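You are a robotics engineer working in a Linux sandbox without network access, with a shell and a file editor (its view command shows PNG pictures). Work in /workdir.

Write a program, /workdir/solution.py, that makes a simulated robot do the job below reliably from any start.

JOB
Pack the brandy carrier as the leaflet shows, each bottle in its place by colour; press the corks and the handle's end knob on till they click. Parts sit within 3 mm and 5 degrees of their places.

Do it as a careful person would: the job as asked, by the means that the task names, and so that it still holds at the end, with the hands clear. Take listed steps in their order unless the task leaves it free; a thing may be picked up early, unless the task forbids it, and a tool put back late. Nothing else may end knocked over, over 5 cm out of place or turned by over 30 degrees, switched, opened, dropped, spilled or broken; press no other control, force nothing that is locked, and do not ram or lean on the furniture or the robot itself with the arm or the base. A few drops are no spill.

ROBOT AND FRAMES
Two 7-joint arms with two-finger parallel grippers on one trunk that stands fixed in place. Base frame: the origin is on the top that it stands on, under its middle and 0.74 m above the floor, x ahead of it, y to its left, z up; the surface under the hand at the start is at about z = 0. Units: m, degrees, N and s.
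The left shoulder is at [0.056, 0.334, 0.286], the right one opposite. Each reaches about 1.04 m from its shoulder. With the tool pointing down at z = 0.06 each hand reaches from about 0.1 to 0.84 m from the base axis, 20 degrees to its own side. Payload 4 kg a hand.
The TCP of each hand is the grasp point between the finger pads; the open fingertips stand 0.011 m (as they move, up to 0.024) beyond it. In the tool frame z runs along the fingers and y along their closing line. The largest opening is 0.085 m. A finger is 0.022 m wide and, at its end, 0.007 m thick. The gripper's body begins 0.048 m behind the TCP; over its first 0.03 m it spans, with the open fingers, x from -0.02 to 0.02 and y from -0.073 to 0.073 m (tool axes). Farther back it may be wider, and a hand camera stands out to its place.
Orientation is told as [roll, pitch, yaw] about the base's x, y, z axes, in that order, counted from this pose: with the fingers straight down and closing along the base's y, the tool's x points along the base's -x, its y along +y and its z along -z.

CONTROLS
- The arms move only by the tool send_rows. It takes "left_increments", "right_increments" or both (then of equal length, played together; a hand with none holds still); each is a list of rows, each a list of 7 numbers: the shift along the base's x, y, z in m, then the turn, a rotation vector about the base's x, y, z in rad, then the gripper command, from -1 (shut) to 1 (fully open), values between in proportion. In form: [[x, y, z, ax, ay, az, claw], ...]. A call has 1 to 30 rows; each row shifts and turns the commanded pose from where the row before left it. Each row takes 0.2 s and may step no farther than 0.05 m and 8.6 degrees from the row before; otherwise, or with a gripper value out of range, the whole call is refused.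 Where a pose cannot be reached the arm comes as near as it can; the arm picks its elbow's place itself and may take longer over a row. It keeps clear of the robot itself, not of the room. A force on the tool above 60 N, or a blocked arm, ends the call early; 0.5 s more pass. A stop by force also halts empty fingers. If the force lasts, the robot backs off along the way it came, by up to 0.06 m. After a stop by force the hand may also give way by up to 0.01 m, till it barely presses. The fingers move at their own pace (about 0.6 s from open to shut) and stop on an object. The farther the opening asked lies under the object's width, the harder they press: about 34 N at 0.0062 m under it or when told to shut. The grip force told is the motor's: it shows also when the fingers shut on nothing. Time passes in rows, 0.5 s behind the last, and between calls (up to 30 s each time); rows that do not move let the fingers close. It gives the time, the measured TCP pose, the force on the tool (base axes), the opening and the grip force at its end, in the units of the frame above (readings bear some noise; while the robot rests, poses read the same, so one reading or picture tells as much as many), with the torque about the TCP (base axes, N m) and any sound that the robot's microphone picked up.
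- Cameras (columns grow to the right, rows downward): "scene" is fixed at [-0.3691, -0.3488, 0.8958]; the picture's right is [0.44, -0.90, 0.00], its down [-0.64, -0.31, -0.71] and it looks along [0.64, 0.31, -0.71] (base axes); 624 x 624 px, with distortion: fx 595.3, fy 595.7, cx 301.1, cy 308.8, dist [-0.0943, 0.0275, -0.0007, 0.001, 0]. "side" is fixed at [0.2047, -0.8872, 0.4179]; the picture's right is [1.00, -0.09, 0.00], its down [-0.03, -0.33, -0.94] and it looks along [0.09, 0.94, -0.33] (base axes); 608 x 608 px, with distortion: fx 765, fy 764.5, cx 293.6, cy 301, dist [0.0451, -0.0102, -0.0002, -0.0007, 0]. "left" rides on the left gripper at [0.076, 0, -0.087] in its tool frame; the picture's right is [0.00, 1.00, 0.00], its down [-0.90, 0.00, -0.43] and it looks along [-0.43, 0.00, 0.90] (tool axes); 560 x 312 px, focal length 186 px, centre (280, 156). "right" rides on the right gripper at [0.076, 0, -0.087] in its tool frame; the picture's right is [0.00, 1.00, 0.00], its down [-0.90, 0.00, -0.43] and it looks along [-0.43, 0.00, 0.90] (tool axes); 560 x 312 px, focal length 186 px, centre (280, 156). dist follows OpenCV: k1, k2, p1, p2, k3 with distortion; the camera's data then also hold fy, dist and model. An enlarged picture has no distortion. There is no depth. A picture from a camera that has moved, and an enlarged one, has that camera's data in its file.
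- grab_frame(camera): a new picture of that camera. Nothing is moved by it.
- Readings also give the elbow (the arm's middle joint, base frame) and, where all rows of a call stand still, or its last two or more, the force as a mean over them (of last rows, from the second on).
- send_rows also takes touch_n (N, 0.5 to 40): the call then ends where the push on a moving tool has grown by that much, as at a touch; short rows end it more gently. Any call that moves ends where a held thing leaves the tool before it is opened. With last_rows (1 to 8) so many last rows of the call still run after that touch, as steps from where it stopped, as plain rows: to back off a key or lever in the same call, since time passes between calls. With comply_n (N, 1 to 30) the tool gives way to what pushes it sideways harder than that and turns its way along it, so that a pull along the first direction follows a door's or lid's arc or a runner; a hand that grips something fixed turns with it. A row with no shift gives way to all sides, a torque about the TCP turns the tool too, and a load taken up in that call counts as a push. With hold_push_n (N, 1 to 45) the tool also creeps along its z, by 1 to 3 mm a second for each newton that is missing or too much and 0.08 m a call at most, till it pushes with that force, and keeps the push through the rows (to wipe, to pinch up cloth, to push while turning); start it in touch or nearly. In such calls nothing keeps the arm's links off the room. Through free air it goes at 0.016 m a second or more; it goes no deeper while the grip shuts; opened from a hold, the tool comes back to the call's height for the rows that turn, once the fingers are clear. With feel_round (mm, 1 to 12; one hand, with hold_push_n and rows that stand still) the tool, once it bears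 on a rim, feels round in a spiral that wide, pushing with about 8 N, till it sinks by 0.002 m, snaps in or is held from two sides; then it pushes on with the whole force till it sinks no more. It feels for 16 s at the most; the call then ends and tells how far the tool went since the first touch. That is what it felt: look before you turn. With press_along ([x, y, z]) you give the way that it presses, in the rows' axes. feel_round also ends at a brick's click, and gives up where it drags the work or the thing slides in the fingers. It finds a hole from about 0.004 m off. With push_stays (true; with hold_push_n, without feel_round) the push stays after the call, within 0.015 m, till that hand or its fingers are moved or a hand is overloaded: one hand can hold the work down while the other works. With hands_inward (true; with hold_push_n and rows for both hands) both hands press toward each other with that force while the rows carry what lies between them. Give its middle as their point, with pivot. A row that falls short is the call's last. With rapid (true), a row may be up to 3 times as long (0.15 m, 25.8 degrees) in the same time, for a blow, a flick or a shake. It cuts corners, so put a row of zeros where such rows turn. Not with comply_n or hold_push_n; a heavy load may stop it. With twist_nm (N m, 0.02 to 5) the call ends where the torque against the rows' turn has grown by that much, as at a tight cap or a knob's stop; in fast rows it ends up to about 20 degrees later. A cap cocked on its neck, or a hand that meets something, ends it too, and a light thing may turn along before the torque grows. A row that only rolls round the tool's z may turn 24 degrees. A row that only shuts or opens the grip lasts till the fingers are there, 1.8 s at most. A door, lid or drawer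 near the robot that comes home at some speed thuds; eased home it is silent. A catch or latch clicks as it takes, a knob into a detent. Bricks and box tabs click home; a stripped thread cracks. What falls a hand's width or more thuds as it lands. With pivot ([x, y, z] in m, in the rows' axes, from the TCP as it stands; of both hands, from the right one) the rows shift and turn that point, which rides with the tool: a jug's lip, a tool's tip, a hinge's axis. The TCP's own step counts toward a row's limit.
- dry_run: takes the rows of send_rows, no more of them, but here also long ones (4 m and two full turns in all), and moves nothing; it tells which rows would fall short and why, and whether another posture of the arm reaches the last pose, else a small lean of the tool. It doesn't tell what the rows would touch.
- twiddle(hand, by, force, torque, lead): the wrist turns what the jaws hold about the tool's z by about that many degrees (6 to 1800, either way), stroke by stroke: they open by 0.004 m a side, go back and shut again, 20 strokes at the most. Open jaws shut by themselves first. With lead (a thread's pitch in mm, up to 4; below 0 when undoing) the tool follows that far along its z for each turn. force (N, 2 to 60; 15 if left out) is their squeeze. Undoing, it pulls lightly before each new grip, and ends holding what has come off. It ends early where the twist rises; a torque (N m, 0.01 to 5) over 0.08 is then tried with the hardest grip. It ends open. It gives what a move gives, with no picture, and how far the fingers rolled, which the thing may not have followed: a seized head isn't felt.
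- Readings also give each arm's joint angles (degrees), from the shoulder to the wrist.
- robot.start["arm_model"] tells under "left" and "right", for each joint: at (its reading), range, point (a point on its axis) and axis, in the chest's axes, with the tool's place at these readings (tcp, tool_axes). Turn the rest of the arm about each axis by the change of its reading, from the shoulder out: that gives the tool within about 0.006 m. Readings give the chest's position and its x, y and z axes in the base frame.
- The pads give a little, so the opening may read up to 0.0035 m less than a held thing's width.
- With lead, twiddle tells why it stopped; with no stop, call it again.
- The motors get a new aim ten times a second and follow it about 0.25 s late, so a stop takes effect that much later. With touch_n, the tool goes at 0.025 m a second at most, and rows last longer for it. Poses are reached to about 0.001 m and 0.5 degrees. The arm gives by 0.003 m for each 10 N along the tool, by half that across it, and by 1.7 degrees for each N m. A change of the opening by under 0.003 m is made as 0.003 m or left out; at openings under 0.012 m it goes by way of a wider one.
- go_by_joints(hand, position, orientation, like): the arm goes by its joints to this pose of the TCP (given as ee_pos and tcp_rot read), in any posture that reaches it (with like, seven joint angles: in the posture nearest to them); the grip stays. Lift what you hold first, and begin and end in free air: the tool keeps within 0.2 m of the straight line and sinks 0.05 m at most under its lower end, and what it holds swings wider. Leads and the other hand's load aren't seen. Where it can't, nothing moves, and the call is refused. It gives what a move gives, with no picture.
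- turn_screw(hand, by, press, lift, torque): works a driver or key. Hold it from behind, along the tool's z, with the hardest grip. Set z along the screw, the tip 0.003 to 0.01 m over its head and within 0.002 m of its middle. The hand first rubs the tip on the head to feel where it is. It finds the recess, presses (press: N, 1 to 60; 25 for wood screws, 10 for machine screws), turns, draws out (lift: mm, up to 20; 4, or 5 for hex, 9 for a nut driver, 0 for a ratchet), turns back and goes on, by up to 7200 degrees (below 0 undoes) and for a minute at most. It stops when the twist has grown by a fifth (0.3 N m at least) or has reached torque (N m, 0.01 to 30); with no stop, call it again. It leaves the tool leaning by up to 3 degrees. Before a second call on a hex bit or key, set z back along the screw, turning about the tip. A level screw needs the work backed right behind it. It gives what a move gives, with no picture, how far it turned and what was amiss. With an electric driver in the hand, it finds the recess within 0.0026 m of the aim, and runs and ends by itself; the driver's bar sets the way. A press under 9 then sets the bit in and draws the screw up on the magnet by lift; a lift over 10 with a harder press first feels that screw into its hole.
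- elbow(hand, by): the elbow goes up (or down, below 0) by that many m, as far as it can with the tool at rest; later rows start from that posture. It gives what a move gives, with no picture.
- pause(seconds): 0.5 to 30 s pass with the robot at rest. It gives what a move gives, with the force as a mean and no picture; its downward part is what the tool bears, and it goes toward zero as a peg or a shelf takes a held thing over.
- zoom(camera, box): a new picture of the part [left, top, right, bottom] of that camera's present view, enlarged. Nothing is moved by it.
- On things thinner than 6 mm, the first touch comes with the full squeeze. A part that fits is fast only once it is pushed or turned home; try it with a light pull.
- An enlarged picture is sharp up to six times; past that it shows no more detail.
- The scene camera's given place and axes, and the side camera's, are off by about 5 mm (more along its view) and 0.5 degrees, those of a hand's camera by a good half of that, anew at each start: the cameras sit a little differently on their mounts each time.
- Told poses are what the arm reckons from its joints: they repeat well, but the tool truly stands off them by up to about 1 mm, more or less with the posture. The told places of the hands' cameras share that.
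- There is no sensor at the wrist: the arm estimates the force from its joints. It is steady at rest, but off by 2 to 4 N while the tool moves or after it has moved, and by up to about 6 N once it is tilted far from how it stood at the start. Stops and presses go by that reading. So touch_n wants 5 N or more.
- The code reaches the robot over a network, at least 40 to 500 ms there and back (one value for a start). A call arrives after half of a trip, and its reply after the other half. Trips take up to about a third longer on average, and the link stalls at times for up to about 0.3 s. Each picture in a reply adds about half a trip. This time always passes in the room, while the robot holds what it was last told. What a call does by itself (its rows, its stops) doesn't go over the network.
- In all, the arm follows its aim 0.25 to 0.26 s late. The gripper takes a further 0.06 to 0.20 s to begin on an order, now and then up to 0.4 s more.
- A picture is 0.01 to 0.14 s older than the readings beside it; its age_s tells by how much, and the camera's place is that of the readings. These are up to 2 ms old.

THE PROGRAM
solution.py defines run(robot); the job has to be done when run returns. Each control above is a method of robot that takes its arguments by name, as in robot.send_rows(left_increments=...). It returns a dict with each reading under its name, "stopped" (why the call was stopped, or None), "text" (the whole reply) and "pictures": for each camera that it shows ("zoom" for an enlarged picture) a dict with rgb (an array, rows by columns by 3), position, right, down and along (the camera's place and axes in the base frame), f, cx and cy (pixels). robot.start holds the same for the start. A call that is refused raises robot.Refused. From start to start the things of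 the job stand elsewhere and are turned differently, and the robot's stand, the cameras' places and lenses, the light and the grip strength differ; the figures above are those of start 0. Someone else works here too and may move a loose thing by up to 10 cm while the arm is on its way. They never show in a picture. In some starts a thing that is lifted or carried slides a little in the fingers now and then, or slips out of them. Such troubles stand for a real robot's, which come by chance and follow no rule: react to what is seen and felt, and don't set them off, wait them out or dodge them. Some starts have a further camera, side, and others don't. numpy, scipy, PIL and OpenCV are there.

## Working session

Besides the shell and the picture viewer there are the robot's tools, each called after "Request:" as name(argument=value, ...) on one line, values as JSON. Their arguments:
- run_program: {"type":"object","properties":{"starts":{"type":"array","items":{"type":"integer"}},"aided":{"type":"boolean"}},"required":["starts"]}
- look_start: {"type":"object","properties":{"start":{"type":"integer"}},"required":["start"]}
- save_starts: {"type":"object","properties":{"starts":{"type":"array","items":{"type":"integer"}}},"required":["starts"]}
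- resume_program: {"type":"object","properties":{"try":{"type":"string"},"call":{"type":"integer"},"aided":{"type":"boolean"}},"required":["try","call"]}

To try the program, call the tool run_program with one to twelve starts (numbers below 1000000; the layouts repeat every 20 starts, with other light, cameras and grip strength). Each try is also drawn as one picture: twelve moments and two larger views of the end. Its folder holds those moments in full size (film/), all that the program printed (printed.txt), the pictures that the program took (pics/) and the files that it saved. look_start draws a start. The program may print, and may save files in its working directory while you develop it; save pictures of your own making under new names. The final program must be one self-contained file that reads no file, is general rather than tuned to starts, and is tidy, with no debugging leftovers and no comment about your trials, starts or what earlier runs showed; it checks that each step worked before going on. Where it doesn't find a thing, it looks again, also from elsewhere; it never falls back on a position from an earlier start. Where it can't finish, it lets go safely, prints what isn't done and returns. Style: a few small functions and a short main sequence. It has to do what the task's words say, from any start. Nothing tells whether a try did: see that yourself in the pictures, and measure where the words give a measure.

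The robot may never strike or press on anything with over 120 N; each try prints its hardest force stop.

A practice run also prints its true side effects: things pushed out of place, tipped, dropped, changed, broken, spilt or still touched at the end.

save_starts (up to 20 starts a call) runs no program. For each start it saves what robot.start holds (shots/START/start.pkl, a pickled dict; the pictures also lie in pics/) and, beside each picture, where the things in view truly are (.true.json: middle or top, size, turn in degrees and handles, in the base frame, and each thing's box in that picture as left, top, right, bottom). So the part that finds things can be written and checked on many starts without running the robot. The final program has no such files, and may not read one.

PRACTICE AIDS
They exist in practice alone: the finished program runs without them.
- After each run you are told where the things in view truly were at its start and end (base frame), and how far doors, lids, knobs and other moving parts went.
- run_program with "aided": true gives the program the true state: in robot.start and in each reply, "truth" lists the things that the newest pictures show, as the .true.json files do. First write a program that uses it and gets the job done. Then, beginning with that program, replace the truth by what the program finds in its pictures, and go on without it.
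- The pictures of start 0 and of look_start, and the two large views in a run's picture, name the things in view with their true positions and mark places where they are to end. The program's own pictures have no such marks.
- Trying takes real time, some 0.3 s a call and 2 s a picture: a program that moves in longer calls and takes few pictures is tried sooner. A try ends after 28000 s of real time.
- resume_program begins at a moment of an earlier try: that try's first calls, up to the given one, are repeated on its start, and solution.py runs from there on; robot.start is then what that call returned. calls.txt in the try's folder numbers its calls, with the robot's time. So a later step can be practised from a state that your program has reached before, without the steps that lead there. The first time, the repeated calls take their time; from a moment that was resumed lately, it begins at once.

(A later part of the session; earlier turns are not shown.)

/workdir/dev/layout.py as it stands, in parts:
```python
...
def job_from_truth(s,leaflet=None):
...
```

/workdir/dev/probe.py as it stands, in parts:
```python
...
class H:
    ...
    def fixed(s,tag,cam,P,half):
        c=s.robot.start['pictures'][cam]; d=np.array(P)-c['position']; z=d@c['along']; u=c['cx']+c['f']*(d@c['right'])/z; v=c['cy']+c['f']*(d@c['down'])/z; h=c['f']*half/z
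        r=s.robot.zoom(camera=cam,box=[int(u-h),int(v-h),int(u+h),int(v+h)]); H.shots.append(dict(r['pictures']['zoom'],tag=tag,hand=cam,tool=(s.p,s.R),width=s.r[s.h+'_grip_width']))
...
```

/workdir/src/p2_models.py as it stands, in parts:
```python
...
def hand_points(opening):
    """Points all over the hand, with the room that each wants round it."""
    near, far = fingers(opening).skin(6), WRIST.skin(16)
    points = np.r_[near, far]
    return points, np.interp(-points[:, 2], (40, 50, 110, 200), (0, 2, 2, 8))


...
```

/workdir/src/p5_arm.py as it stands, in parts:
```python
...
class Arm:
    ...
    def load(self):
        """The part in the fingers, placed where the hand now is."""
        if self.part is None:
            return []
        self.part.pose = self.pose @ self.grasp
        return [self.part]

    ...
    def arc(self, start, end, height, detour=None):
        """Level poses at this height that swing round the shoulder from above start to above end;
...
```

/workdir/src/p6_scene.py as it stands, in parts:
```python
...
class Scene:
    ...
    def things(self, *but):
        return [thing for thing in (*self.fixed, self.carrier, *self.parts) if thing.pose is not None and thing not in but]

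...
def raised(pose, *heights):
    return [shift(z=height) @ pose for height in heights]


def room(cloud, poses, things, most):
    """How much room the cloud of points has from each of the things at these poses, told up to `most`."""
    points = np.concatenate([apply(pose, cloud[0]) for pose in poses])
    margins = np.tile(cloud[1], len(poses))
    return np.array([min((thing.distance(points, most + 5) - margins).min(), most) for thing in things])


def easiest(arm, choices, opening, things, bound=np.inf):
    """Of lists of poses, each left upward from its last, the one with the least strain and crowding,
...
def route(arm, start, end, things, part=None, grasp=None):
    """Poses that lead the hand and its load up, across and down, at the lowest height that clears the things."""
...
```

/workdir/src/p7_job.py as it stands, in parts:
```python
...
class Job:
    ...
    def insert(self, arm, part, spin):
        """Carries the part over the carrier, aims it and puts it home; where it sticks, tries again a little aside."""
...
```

```bash
cd /workdir; cat src/p7_job.py; cat dev/hooks.py dev/plan_test.py dev/layout.py dev/surv.py dev/fits.py build.sh
```

```text
# ---------------------------------------------------------------- the steps

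LOOKOUTS = [(360, 280, 0, 15), (340, 50, -125, 15), (480, 60, -10, 5)]     # x, y, heading, tilt of the left hand
FINGERS_BOX = [150, 167, 410, 312]
RELEASE_BY = 10     # how much wider than a part the fingers stand to leave it


class Job:
    def __init__(self, robot):
        self.arms, self.scene = [Arm(robot, "left"), Arm(robot, "right")], Scene()

    def obstacles(self, arm, *but):
        other = self.arms[arm is self.arms[0]]
        return self.scene.things(arm.part, *but) + other.hand()

    def travel(self, arm, end):
        poses = route(arm, arm.pose, end, self.obstacles(arm), arm.part, arm.grasp)
        if poses is None:
            raise Trouble(f"the {arm.side} hand has no clear way")
        arm.move(poses)

    def park(self, but=None):
        for arm in self.arms:
            if arm is not but and length(arm.pose[:3, 3] - arm.rest[:3, 3]) > 10:
                self.travel(arm, arm.rest)
                arm.raise_elbow()

    def lookouts(self, arm):
        """Takes the hand to one lookout over the table after the other."""
        self.park(but=arm)
        for x, y, heading, tilt in [(260, 490, 40, 10), *LOOKOUTS]:
            self.travel(arm, shift(x, y * arm.sign, 380) @ pointing(heading * arm.sign, tilt))
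            yield

    def get_ready(self):
        """Raises the arms, finds how the cameras sit on them, and looks round."""
        for arm in self.arms:
            arm.move([shift(z=380 - arm.pose[2, 3]) @ arm.pose])
            arm.unwind()
        for arm in self.arms:
            views = []
            for _ in self.lookouts(arm):
                views.append(arm.view(FINGERS_BOX))
                if len(views) > 1 and arm.calibrate(views) > 0.7:
                    break

    def look_round(self):
        views = [arm.view() for arm in self.arms[::-1] for _ in self.lookouts(arm)]
        self.scene.take_stock(views)

    def find_front(self):
        """Looks at a long side of the carrier to tell its front from its back."""
        options = []
        for arm, half in itertools.product(self.arms, HALF_TURNS):
            eye = self.scene.carrier.pose @ half @ shift(0, -230, 400)
            choices = [[eye @ pointing(heading, 12) @ shift(*-CAMERA[:3, 3])] for heading in range(-210, 31, 30)]
            options.append((arm, *easiest(arm, choices, 85, self.scene.things())))
        for arm, poses, _ in sorted((option for option in options if option[1]), key=lambda option: option[2]):
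            self.park(but=arm)
            self.travel(arm, poses[0])
            view = arm.look_at(self.scene.carrier)
            if self.scene.refit(self.scene.carrier, [view], (5, 5, 1, 0, 0, 3)) and self.scene.face_logo(view):
                return
        raise Trouble("the carrier's logo is not to be seen")

    def plan(self, part, goal, arms):
        """The arm, the hold and the part's spin at the goal that move it there most easily."""
        kind, things, best = part.kind, self.scene.things(part), (np.inf,)
        for (drawback, hold), arm in itertools.product(kind.holds, arms):
            picks = [raised(part.pose @ spin @ hold, 180, 45, 0) for spin in kind.spins]
            pick, cost = easiest(arm, picks, kind.width + kind.slack, things, best[0] - drawback)
            if pick is None:
                continue
            puts = [[goal @ stop @ spin @ hold for stop in (*kind.stops, shift())] for spin in kind.spins]
            put, more = easiest(arm, puts, kind.width + RELEASE_BY, things, best[0] - drawback - cost)
            if (put and route(arm, arm.pose, pick[1], self.scene.things())
                    and route(arm, pick[2], put[0], things, part, inverse(hold))):
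                hold = inverse(part.pose) @ pick[2]
                best = drawback + cost + more, arm, hold, inverse(goal) @ put[-1] @ inverse(hold)
        if best[0] == np.inf:
            raise Trouble(f"there is no room to move the {part.name}")
        return best[1:]

    def take(self, arm, part, hold):
        """Looks at the part from just above, and grips it."""
        arm.grip(part.kind.width + part.kind.slack)
        arm.raise_elbow()
        for _ in range(3):
            hover, = raised(part.pose @ hold, 45)
            self.travel(arm, hover)
            if not self.scene.refit(part, [arm.look_at(part)], (9, 9, 1, 0, 0, 2), shift(*part.pose[:3, 3]), 0.55):
                raise Trouble(f"the {part.name} is not where it was")
            if length((part.pose @ hold - hover)[:2, 3]) < 6:
                break
        arm.move(raised(part.pose @ hold, 45, 45, 0), step=5, touch_n=7)
        arm.grip(0)
        if not arm.grips(part):
            raise Trouble(f"the fingers missed the {part.name}")
        arm.part, arm.grasp, part.home = part, inverse(arm.pose) @ part.pose, part.pose

    def release(self, arm):
        arm.part = None
        arm.grip(arm.opening + RELEASE_BY)
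        arm.follow(raised(arm.pose, 45), step=15)

    def set_down(self, arm, goal):
        end = goal @ inverse(arm.grasp)
        self.travel(arm, *raised(end, 30))
        arm.follow(raised(end, -8), step=2, touch_n=6)
        arm.part.pose = goal
        self.release(arm)

    def working_spot(self):
        """A free place for the carrier, its logo toward the robot, where both hands reach the handle's ends."""
        carrier = self.scene.carrier
        skin, things = CARRIER.skin(15), self.scene.things(carrier, ROOM[0])

        def drawback(pose):
            gaps = np.array([thing.distance(apply(pose, skin), 110).min() for thing in things])
            strain = max(min(max(arm.strain(pose @ part.seat @ stop @ hold) for stop in (*part.kind.stops, shift()))
                             for _, hold in part.kind.holds)
                         for arm, part in zip(self.arms, self.scene.parts[::-1])) if gaps.min() > 12 else np.inf
            return (strain + np.sum((1 - gaps / 110) ** 3) + length((pose[:2, 3] - (350, 70)) / (150, 300)) ** 2
                    + length((pose - carrier.pose)[:2, 3]) / 300)

        return min((shift(x, y) @ turn(z=-90) for x, y in grid(range(240, 561, 20), range(-160, 321, 20))), key=drawback)

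    def set_up_carrier(self):
        """Stands the carrier where both hands reach its posts, with its logo toward the robot."""
        carrier, goal = self.scene.carrier, self.working_spot()
        arm, hold, _ = self.plan(carrier, goal, self.arms)
        self.park(but=arm)
        self.take(arm, carrier, hold)
        self.set_down(arm, goal)
        if not self.scene.refit(carrier, [arm.look_at(carrier)], (7, 7, 1, 0, 0, 4)):
            raise Trouble("the carrier does not stand where it was put")

    def aim(self, arm, part, place, close):
        """Brings the part to this place on its base, by pictures of both."""
        scene = self.scene
        for _ in range(4):
            views = [arm.look_at(scene.carrier), *([arm.look_at(part)] if close else [])]
            if not scene.refit(scene.carrier, views, (2, 2, 1, 0, 0, 1) if close else (7, 7, 1, 0, 0, 4)):
                raise Trouble("the carrier is not where it was")
            if close and part.base is not scene.carrier:
                scene.refit(part.base, views, (1, 1, 0.3, 0, 0, 0))
            if not scene.refit(part, views, (2, 0.6, 2, 0.6, 3, 0.6) if close else (4, 0.6, 4, 0.6, 6, 0.6), arm.pose):
                raise Trouble(f"the {part.name} has slipped")
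            arm.grasp = inverse(arm.pose) @ part.pose
            miss = difference(part.pose, part.base.pose @ place)
            arm.move([part.base.pose @ place @ inverse(arm.grasp)])
            if length(miss[:3]) < (2.5 if close else 6) and length(miss[3:]) < 3:
                return
        raise Trouble(f"the {part.name} keeps moving")

    def push_home(self, arm, part, way):
        """Pushes the part along its way till it is home, and tells whether it got there."""
        force, holder = part.kind.force, next((other for other in self.arms if other is not arm and other.part), None)
        way_left = (part.goal() - part.pose)[:3, 3] @ way
        arm.follow([shift(*way * (way_left + (8 if force else 0.5))) @ arm.pose], step=2, touch_n=7)
        heard = arm.heard
        if force == CLICK_FORCE and (part.goal() - part.pose)[:3, 3] @ way < 10:
            arm.follow([shift(*way * 18) @ arm.pose], step=1 if holder else 2, against=holder, touch_n=force)
            return "snap" in heard + arm.heard
        return (part.goal() - part.pose)[:3, 3] @ way < 5

    def insert(self, arm, part, spin):
        """Carries the part over the carrier, aims it and puts it home; where it sticks, tries again a little aside."""
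        above, *stops = (part.seat @ stop @ spin for stop in part.kind.stops)

        def tool(place):
            return part.base.pose @ place @ inverse(arm.grasp)

        self.travel(arm, tool(above))
        self.aim(arm, part, above, close=False)
        for stop in stops[:-1]:
            arm.move([tool(stop)], step=5, touch_n=7)
            self.aim(arm, part, stop, close=True)
        for aside in (0, 0), (1, 0), (-1, 0), (0, 1), (0, -1), (2, 0), (-2, 0):
            arm.move([tool(stops[-1])], step=5, touch_n=7)
            self.aim(arm, part, stops[-1] @ shift(*aside), close=True)
            if self.push_home(arm, part, -part.goal()[:3, :3] @ unit(part.kind.stops[-1][:3, 3])):
                return
        arm.move([tool(place) for place in (*stops[::-1], above)], step=10)
        raise Trouble(f"the {part.name} does not go home")

    def pack(self, part):
        (left, right), scene = self.arms, self.scene
        arm, hold, spin = self.plan(part, part.goal(), {ROD: [right], KNOB: [left]}.get(part.shape, self.arms))
        self.park(but=arm)
        self.take(arm, part, hold)
        if part.shape is KNOB:
            self.park()
            rod = scene.parts[-2]
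            self.take(right, rod, next(hold for _, hold in rod.kind.holds if right.posture(rod.pose @ hold)))
        self.insert(arm, part, spin)
        part.packed = True
        for holder in self.arms:
            if holder.part:
                self.release(holder)
        arm.lift -= scene.carrier.pose[2, 3]
        scene.place(scene.carrier, *raised(scene.carrier.pose, -scene.carrier.pose[2, 3]))
        scene.refit(part, [arm.look_at(part)], (2, 2, 2, 2, 2, 2))

    def let_go(self):
        """Puts back what the hands still hold, and leaves them empty."""
        for arm in self.arms[::-1]:
            arm.follow([arm.pose])
            if arm.part and not arm.part.packed and arm.grips(arm.part):
                self.set_down(arm, arm.part.home)
            elif arm.pose[2, 3] < 300 or arm.part:
                if arm.part:
                    arm.part.pose = arm.part.home
                self.release(arm)

    def persist(self, step, *arguments):
        for _ in range(2):
            try:
                return step(*arguments)
            except Trouble as trouble:
                print(trouble)
                self.let_go()
                self.look_round()
        return step(*arguments)


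def run(robot):
    job = Job(robot)
    try:
        job.get_ready()
        job.look_round()
        job.persist(job.find_front)
        job.persist(job.set_up_carrier)
        for part in job.scene.parts:
            try:
                if part.base is job.scene.carrier or part.base.packed:
                    job.persist(job.pack, part)
            except Trouble as trouble:
                print("Skipped", part.name, trouble)
                job.let_go()
                part.pose = None
                job.scene.loose = lambda *shapes, f=job.scene.loose, p=part: [q for q in f(*shapes) if q is not p]
        job.park()
    except Trouble as trouble:
        print("Not done:", trouble)


# ================================================================ dev hooks
import time as _time, pickle as _pickle, os as _os
np.set_printoptions(precision=2, suppress=True, linewidth=220)
_N = [0, 0]
def _log(*a):
    with open("log.txt", "a") as f: print(*a, file=f)
def _p(pose):
    return f"{pose[:3,3].round(1)} h{bearing(pose[:2,1])+90:.1f} t{bearing([-pose[2,2],pose[2,0]]):.1f}"
_follow = Arm.follow
def _f(self, poses, step=35, **o):
    why = _follow(self, poses, step, **o); r = self.reply
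    extra = [l for l in r["text"].splitlines() if not l.startswith(("left_", "right_", "time", "chest", "left joints", "right joints", "head", "stopped in"))]
    if _N[1] == 0: _N[1] = 1; _log(list(r), r["text"])
    if why: why = why[:16] + why[why.find("):") + 1:][:40]
    post = self.posture(self.pose)
    _log(f"  {r['time']:.1f} {self.side[0]} n{len(poses)} { {k: v for k, v in o.items() if k != 'against'} or ''} -> {_p(self.pose)} err{difference(poses[-1], self.pose).round(1)} F{self.read('force').round(0)} w{self.opening:.1f} g{self.read('grip_force'):.0f} e{length(post[0]-1000*self.read('elbow')) if post else -1:.0f}", why or "", " | ".join(extra)[:260])
    return r["stopped"] if why and r["stopped"] else why
Arm.follow = _f
_refit = Scene.refit
_fit = fit
def fit(thing, views, play, pivot=None, others=(), tolerance=0.2):
    t = _time.process_time(); pose, share = _fit(thing, views, play, pivot, others, tolerance)
    _N[0] += 1; name = getattr(thing, "name", "hand")
    pv = thing.pose if pivot is None else pivot
    d = inverse(pv) @ pose @ inverse(thing.pose) @ pv
    _log(f"  fit{_N[0]} {name} share {share:.2f} d{difference(shift(), d)} at {pose[:3,3]} yaw {bearing(pose[:,0]):.1f} cpu {_time.process_time()-t:.1f}")
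    if len(views) <= 2:
        ims = []
        for v in views:
            im = cv2.resize(v.rgb, None, fx=2, fy=2, interpolation=cv2.INTER_CUBIC)
            tr = Trace(v, Thing(thing.shape, pose), others)
            for x, y in (tr.project(pose) + 0.5) * 2 - 0.5: cv2.circle(im, (int(x * 16), int(y * 16)), 14, (0, 255, 255), -1, cv2.LINE_AA, 4)
            ims.append(im)
        cv2.imwrite(f"fit{_N[0]:03d}.jpg", np.vstack(ims)[..., ::-1])
    _pickle.dump(dict(name=name, start=thing.pose, pose=pose, share=share, play=play, pivot=pivot,
        others=[(getattr(o, "name", None), o.pose) for o in others if hasattr(o, "name")],
        views=[(cv2.imencode(".png", v.rgb)[1], v.pose, v.focal, v.centre, [(h.shape.boxes[0][0][1], h.pose) for h in v.hand[:1]]) for v in views]), open(f"fit{_N[0]:03d}.pkl", "wb"))
    return pose, share
def _wrapm(cls, name):
    f = getattr(cls, name)
    def g(self, *a, **k):
        t = _time.process_time()
        _log(f"{name}", *[getattr(x, "name", getattr(x, "side", "")) for x in a])
        try: r = f(self, *a, **k)
        except Trouble as e:
            _log(f"TROUBLE in {name}: {e}"); raise
        if name == "plan": _log(f"  plan {r[0].side} pick {_p(a[0].pose @ r[1])} put {_p(a[1] @ r[2] @ r[1])} cpu {_time.process_time()-t:.1f}")
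        if name == "take_stock": _log("  stock", [(p.name, p.pose[:2, 3].round().tolist()) for p in self.things() if hasattr(p, "name")])
        return r
    setattr(cls, name, g)
for _n in ("get_ready", "look_round", "find_front", "plan", "take", "release", "set_up_carrier", "insert", "pack", "push_home", "let_go", "set_down"):
    if hasattr(Job, _n): _wrapm(Job, _n)
_wrapm(Scene, "take_stock")

_look = Job.look_round
def _lr(self):
    ts = Scene.take_stock
    def save(scene, views):
        _N[1] += 1
        _pickle.dump(dict(views=[(cv2.imencode(".png", v.rgb)[1], v.pose, v.focal, v.centre, [(h.shape.boxes[0][0][1], h.pose) for h in v.hand[:1]]) for v in views],
                          parts=[(p.name, p.pose, p.packed) for p in [scene.carrier] + scene.parts], fixed=[t.pose for t in scene.fixed[4:]]), open(f"survey{_N[1]:02d}.pkl", "wb"))
        return ts(scene, views)
    Scene.take_stock = save
    try: return _look(self)
    finally: Scene.take_stock = ts
Job.look_round = _lr

_re = Arm.raise_elbow
def _r(self):
    t = self.reply["time"]; _re(self)
    if self.reply["time"] != t:
        post = self.posture(self.pose); _log(f"  {self.reply['time']:.1f} elbow {self.side} -> e{length(post[0]-1000*self.read('elbow')) if post else -1:.0f} {_p(self.pose)}", self.reply["text"].splitlines()[0][:100], self.reply["stopped"])
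Arm.raise_elbow = _r
import sys; sys.path.insert(0,'/workdir/dev')
from layout import *
def P(pose): return f"{pose[:3,3].round()} h{bearing(pose[:2,1])+90:.0f} t{bearing([-pose[2,2],pose[2,0]]):.0f}"
try: LEAF=pickle.load(open('/workdir/tmp/leaf.pkl','rb'))
except: LEAF={}
for s in map(int,sys.argv[1:]):
    if s not in LEAF and s<10:
        sc=Scene(); sc.take_stock(views(s)); LEAF[s]=sc.fixed[-1].pose; pickle.dump(LEAF,open('/workdir/tmp/leaf.pkl','wb'))
    j=job_from_truth(s,LEAF.get(s)); sc=j.scene
    print('start',s)
    for part in [sc.carrier]+sc.parts:
        t=time.time(); goal=j.working_spot() if part is sc.carrier else part.goal()
        try: arm,hold,spin=j.plan(part,goal,{ROD:[j.arms[1]],KNOB:[j.arms[0]]}.get(part.shape,j.arms))
        except Trouble as e: print('  ',e); part.pose=goal; continue
        print(f"  {part.name[:14]:14} {arm.side[0]} {P(part.pose@hold)} -> {P(goal@spin@hold)} {time.time()-t:.1f}s")
        part.pose=goal; part.packed=part is not sc.carrier
import sys; sys.P=['p1','p2','p3','p4','p5','p6','p7']
sys.path.insert(0,'/workdir/dev')
from surv import *
NAMES=dict(cherry='red',walnut='black',fig='blue',plum='purple',quince='yellow',sage='green')
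class R: start={f"{s}_{k}":v for s in ('left','right') for k,v in dict(grip_width=.085,ee_pos=[0,0,0],tcp_rot=[0,0,0]).items()}
def job_from_truth(s,leaflet=None):
    j=Job(R); sc=j.scene; T=truth(s)
    for a in j.arms: a.pose=a.rest
    xy=lambda t: shift(1000*t['centre'][0],1000*t['centre'][1])
    rack=xy([t for t in T if 'rod' in t['name']][0]); sc.fixed.append(Thing(RACK,rack))
    for part,place in zip(sc.loose(CARD,ROD,KNOB),(shift(-81,75,4),shift(-81,125,4),shift(0,-90.5,26)@LYING,shift(0,155,23.5)@LYING)): part.pose=rack@place
    t=[t for t in T if 'carrier' in t['name']][0]; sc.carrier.pose=xy(t)@turn(z=t['yaw'])
    for t in T:
        n=t['name'].split()[0]
        if n in NAMES: [p for p in sc.parts if p.name==NAMES[n]+' bottle'][0].pose=xy(t)
    corks=[t for t in T if t['name']=='cork']
    for p,t in zip(sc.loose(CORK),corks): p.pose=xy(t)
    if leaflet is not None: sc.fixed.append(Thing(LEAFLET,leaflet))
    return j
def draw(j,extra=()):
    im=np.full((400,600,3),255,np.uint8)
    px=lambda p: np.c_[350-p[:,1]/2,350-p[:,0]/2].astype(np.int32)
    for th in j.scene.things(ROOM[0]):
        for x,y in px(apply(th.pose,th.shape.skin(5))):
            if 0<=x<600 and 0<=y<400: im[y,x]=(0,0,200) if th.shape is CORK else (0,130,0) if th.shape is BOTTLE else (90,90,90)
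    for pose in extra: cv2.polylines(im,[px(apply(pose,rectangle(74,49.4,0)))],True,(255,0,0))
    return im
if __name__=='__main__':
    ims=[]
    for s in map(int,sys.argv[1:]):
        j=job_from_truth(s); im=draw(j,[j.working_spot()])[30:,50:560].copy(); cv2.putText(im,str(s),(5,20),0,.7,(0,0,0),2); ims.append(im)
    while len(ims)%4: ims.append(ims[0]*0)
    cv2.imwrite('/workdir/tmp/m.png',np.vstack([np.hstack(ims[i:i+4]) for i in range(0,len(ims),4)]))
import sys; sys.path.insert(0,'/workdir/dev')
from dbg import *
globals().update(load(sys.P if hasattr(sys,'P') else ['p1','p2','p3']))
np.set_printoptions(precision=2,suppress=True,linewidth=200)
from PIL import Image
def truth(s):
    T={}
    for f in glob.glob(f'/workdir/shots/{s%20}/pics/*.true.json'):
        for t in json.load(open(f))['things']: T[t['name'],tuple(t['centre'])]=t
    return list(T.values())
def views(s):
    out=[]
    for a in pickle.load(open(glob.glob(f'/workdir/runs/*_start{s}/survey.pkl')[-1],'rb')):
        for rgb,p,o in a['shots']: out.append(View(dict(rgb=rgb,f=186.2,cx=280,cy=156),p@a['camera'],[Thing(fingers(o),p),Thing(WRIST,p)]))
    return out
import sys; sys.P=getattr(sys,'P',['p1','p2','p3','p4','p5','p6','p7'])
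sys.path.insert(0,'/workdir/dev')
from surv import *
def mkviews(vs):
    out=[]
    for png,pose,f,c,hand in vs:
        h=[]
        for y0,hp in hand:
            h=[Thing(fingers(2*(-y0-7)),hp),Thing(WRIST,hp)]
        out.append(View(dict(rgb=cv2.imdecode(png,1),f=f,cx=c[0]+.5,cy=c[1]+.5),pose,h))
    return out
def loadfit(run,n):
    d=pickle.load(open(f'/workdir/runs/{run}/fit{n:03d}.pkl','rb')); d['views']=mkviews(d['views']); return d
def overlay(views,thing,others=(),k=2):
    ims=[]
    for v in views:
        im=cv2.resize(v.rgb,None,fx=k,fy=k,interpolation=cv2.INTER_CUBIC); tr=Trace(v,thing,others)
        for x,y in (tr.project(thing.pose)+.5)*k-.5: cv2.circle(im,(int(x*16),int(y*16)),14,(0,255,255),-1,cv2.LINE_AA,4)
        ims.append(im[...,::-1])
    return ims
#!/bin/bash
cd /workdir
cat src/p*.py > solution.py
[ "$1" = final ] || cat dev/hooks.py >> solution.py
python3 -c "import ast;ast.parse(open('solution.py').read())" && wc -l solution.py
```

```bash
cd /workdir; cat dev/dbg.py; export OMP_NUM_THREADS=1 OPENBLAS_NUM_THREADS=1; timeout 300 python3 -u -m cProfile -o tmp/prof dev/plan_test.py 1; python3 -c "
import pstats; pstats.Stats('tmp/prof').sort_stats('cumtime').print_stats(22)" | tail -30 | cut -c1-150
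```

```text
import sys,pickle,json,glob,time
def load(parts):
    g={}
    for p in parts: exec(compile(open(glob.glob(f'/workdir/src/{p}_*.py')[0]).read(),p,'exec'),g)
    return g
start 1
   there is no room to move the carrier
   there is no room to move the card
   there is no room to move the card
   there is no room to move the red bottle
   there is no room to move the black bottle
   there is no room to move the blue bottle
   there is no room to move the purple bottleTraceback (most recent call last):
  File "<string>", line 2, in <module>
    import pstats; pstats.Stats('tmp/prof').sort_stats('cumtime').print_stats(22)
                   ~~~~~~~~~~~~^^^^^^^^^^^^
    self.init(arg)
    ~~~~~~~~~^^^^^
    self.load_stats(arg)
    ~~~~~~~~~~~~~~~^^^^^
    with open(arg, 'rb') as f:
         ~~~~^^^^^^^^^^^
FileNotFoundError: [Errno 2] No such file or directory: 'tmp/prof'
```

```bash
cd /workdir; export OMP_NUM_THREADS=1 OPENBLAS_NUM_THREADS=1; cat > tmp/t1.py <<'EOF'
import sys; sys.path.insert(0,'/workdir/dev')
from layout import *
LEAF=pickle.load(open('/workdir/tmp/leaf.pkl','rb'))
j=job_from_truth(1,LEAF.get(1)); sc=j.scene
part=sc.parts[2]; kind=part.kind; things=sc.things(part)
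print(part.pose, sc.fixed[-1].pose)
for arm in j.arms:
  for d,hold in kind.holds[:2]:
    picks=[raised(part.pose@spin@hold,180,45,0) for spin in kind.spins]
    t=time.time(); pick,cost=easiest(arm,picks,kind.width+kind.slack,things); print(arm.side,cost,time.time()-t)
    if pick:
        for h in (210,300,400):
            poses=arm.arc(arm.pose,pick[1],h); print(len(poses),all(map(arm.posture,poses)), room(hand_points(85),poses,sc.things(),15))
        t=time.time(); print(route(arm,arm.pose,pick[1],sc.things()) is not None,time.time()-t)
EOF
python3 tmp/t1.py
```

```text
[[  1.   0.   0. 446.]
 [  0.   1.   0. 201.]
 [  0.   0.   1.   0.]
 [  0.   0.   0.   1.]] [[  0.87   0.     0.5  600.  ]
 [  0.     1.     0.   316.  ]
 [ -0.5    0.     0.87   0.  ]
 [  0.     0.     0.     1.  ]]
left 4.149153772969134 0.23227405548095703
22 True [12. 12. 12. 12. 12. 12. 12. 12. 12. 12. 12. 12. 12. 12. 12. 12. 12. 12. 12. 12. 12. 12. 12.]
22 True [12. 12. 12. 12. 12. 12. 12. 12. 12. 12. 12. 12. 12. 12. 12. 12. 12. 12. 12. 12. 12. 12. 12.]
22 True [12. 12. 12. 12. 12. 12. 12. 12. 12. 12. 12. 12. 12. 12. 12. 12. 12. 12. 12. 12. 12. 12. 12.]
False 2.950091600418091
left 4.282424748358028 0.2268965244293213
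19 True [12. 12. 12. 12. 12. 12. 12. 12. 12. 12. 12. 12. 12. 12. 12. 12. 12. 12. 12. 12. 12. 12. 12.]
19 True [12. 12. 12. 12. 12. 12. 12. 12. 12. 12. 12. 12. 12. 12. 12. 12. 12. 12. 12. 12. 12. 12. 12.]
19 True [12. 12. 12. 12. 12. 12. 12. 12. 12. 12. 12. 12. 12. 12. 12. 12. 12. 12. 12. 12. 12. 12. 12.]
False 2.6989452838897705
right inf 0.005159616470336914
right 5.5733900976080255 0.09834837913513184
34 True [12. 12. 12. 12. 12. 12. 12. 12. 12. 12. 12. 12. 12. 12. 12. 12. 12. 12. 12. 12. 12. 12. 12.]
34 True [12. 12. 12. 12. 12. 12. 12. 12. 12. 12. 12. 12. 12. 12. 12. 12. 12. 12. 12. 12. 12. 12. 12.]
34 False [12. 12. 12. 12. 12. 12. 12. 12. 12. 12. 12. 12. 12. 12. 12. 12. 12. 12. 12. 12. 12. 12. 12.]
False 3.074197769165039
```

```bash
cd /workdir; export OMP_NUM_THREADS=1 OPENBLAS_NUM_THREADS=1; sed -i 's/thing.distance(points, most + 5) - margins/thing.distance(points, most + margins.max()) - margins/' src/p6_scene.py; timeout 400 python3 -u dev/plan_test.py 1 2
```

```text
start 1
  carrier        r [332.  62. 166.] h91 t0 -> [280. -10. 166.] h0 t0 2.0s
  card           r [ 394. -175.   60.] h0 t4 -> [254.  82.  64.] h0 t4 0.3s
  card           r [ 394. -125.   60.] h0 t4 -> [254.  38.  64.] h0 t4 0.3s
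  red bottle     l [446. 201. 122.] h-15 t0 -> [302. 105. 130.] h-60 t0 0.3s
  black bottle   l [439. 121. 122.] h-30 t0 -> [302.  60. 130.] h-45 t0 0.2s
  blue bottle    l [386. 289. 122.] h0 t0 -> [302.  15. 130.] h240 t0 0.3s
  purple bottle  l [498. 395. 124.] h60 t-10 -> [256. 103. 132.] h225 t-10 0.8s
  yellow bottle  l [340. 437. 122.] h15 t0 -> [258.  60. 130.] h-45 t0 0.2s
  green bottle   l [300. 277. 122.] h-15 t0 -> [258.  15. 130.] h-60 t0 0.8s
  red bottle's c l [415.  64.  38.] h-30 t0 -> [302. 105. 151.] h-60 t0 1.5s
  black bottle's l [290. 189.  36.] h45 t-20 -> [302.  54. 150.] h-90 t-20 2.8s
  blue bottle's  r [ 384. -268.   37.] h15 t-10 -> [303.  18. 151.] h75 t-10 1.5s
  purple bottle' l [371. -23.  37.] h-15 t-10 -> [255. 103. 151.] h225 t-10 3.0s
  yellow bottle' l [  91. -117.   38.] h270 t0 -> [258.  60. 151.] h-45 t0 1.0s
  green bottle's r [ 330. -381.   37.] h-15 t-10 -> [255.  17. 151.] h135 t-10 1.2s
  rod            r [ 501. -342.   42.] h-90 t-25 -> [280. -36. 168.] h-90 t-25 0.1s
  knob           l [501. -82.  44.] h-90 t0 -> [280. 148. 172.] h-90 t0 0.2s
start 2
  carrier        l [381. 101. 166.] h-2 t0 -> [360. 110. 166.] h0 t0 1.3s
  card           r [ 394. -175.   60.] h0 t4 -> [334.  62.  64.] h0 t4 0.3s
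  card           r [ 394. -125.   60.] h0 t4 -> [334.  18.  64.] h0 t4 0.3s
  red bottle     l [343. 284. 124.] h-15 t-10 -> [384.  83. 132.] h-60 t-10 0.4s
  black bottle   l [444. 195. 122.] h-15 t0 -> [382.  40. 130.] h-45 t0 0.2s
  blue bottle    l [178. 270. 124.] h-30 t-20 -> [385.   0. 132.] h60 t-20 2.1s
  purple bottle  l [433. 361. 124.] h-30 t-10 -> [336.  83. 132.] h225 t-10 0.8s
  yellow bottle  l [291. 350. 124.] h0 t-10 -> [339.  38. 132.] h-45 t-10 0.4s
  green bottle   l [305. 203. 122.] h-30 t0 -> [338.  -5. 130.] h-60 t0 0.7s
  red bottle's c r [ 635. -166.   37.] h-15 t10 -> [383.  82. 151.] h105 t10 0.7s
  black bottle's l [ 134. -212.   38.] h0 t0 -> [382.  40. 151.] h-45 t0 5.8s
  blue bottle's  l [498. -18.  37.] h-75 t10 -> [383.  -2. 151.] h255 t10 1.5s
  purple bottle' l [ 194. -215.   37.] h240 t10 -> [335.  83. 151.] h45 t10 1.2s
  yellow bottle' r [ 334. -276.   37.] h15 t-10 -> [340.  42. 151.] h45 t-10 1.6s
  green bottle's r [223.  95.  37.] h45 t-10 -> [335.  -3. 151.] h135 t-10 2.3s
  rod            r [ 501. -344.   41.] h-90 t-30 -> [360. -58. 167.] h-90 t-30 0.1s
  knob           l [501. -82.  44.] h-90 t0 -> [360. 128. 172.] h-90 t0 0.3s
```

```bash
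cd /workdir; ./build.sh
```

```text
1096 solution.py
```

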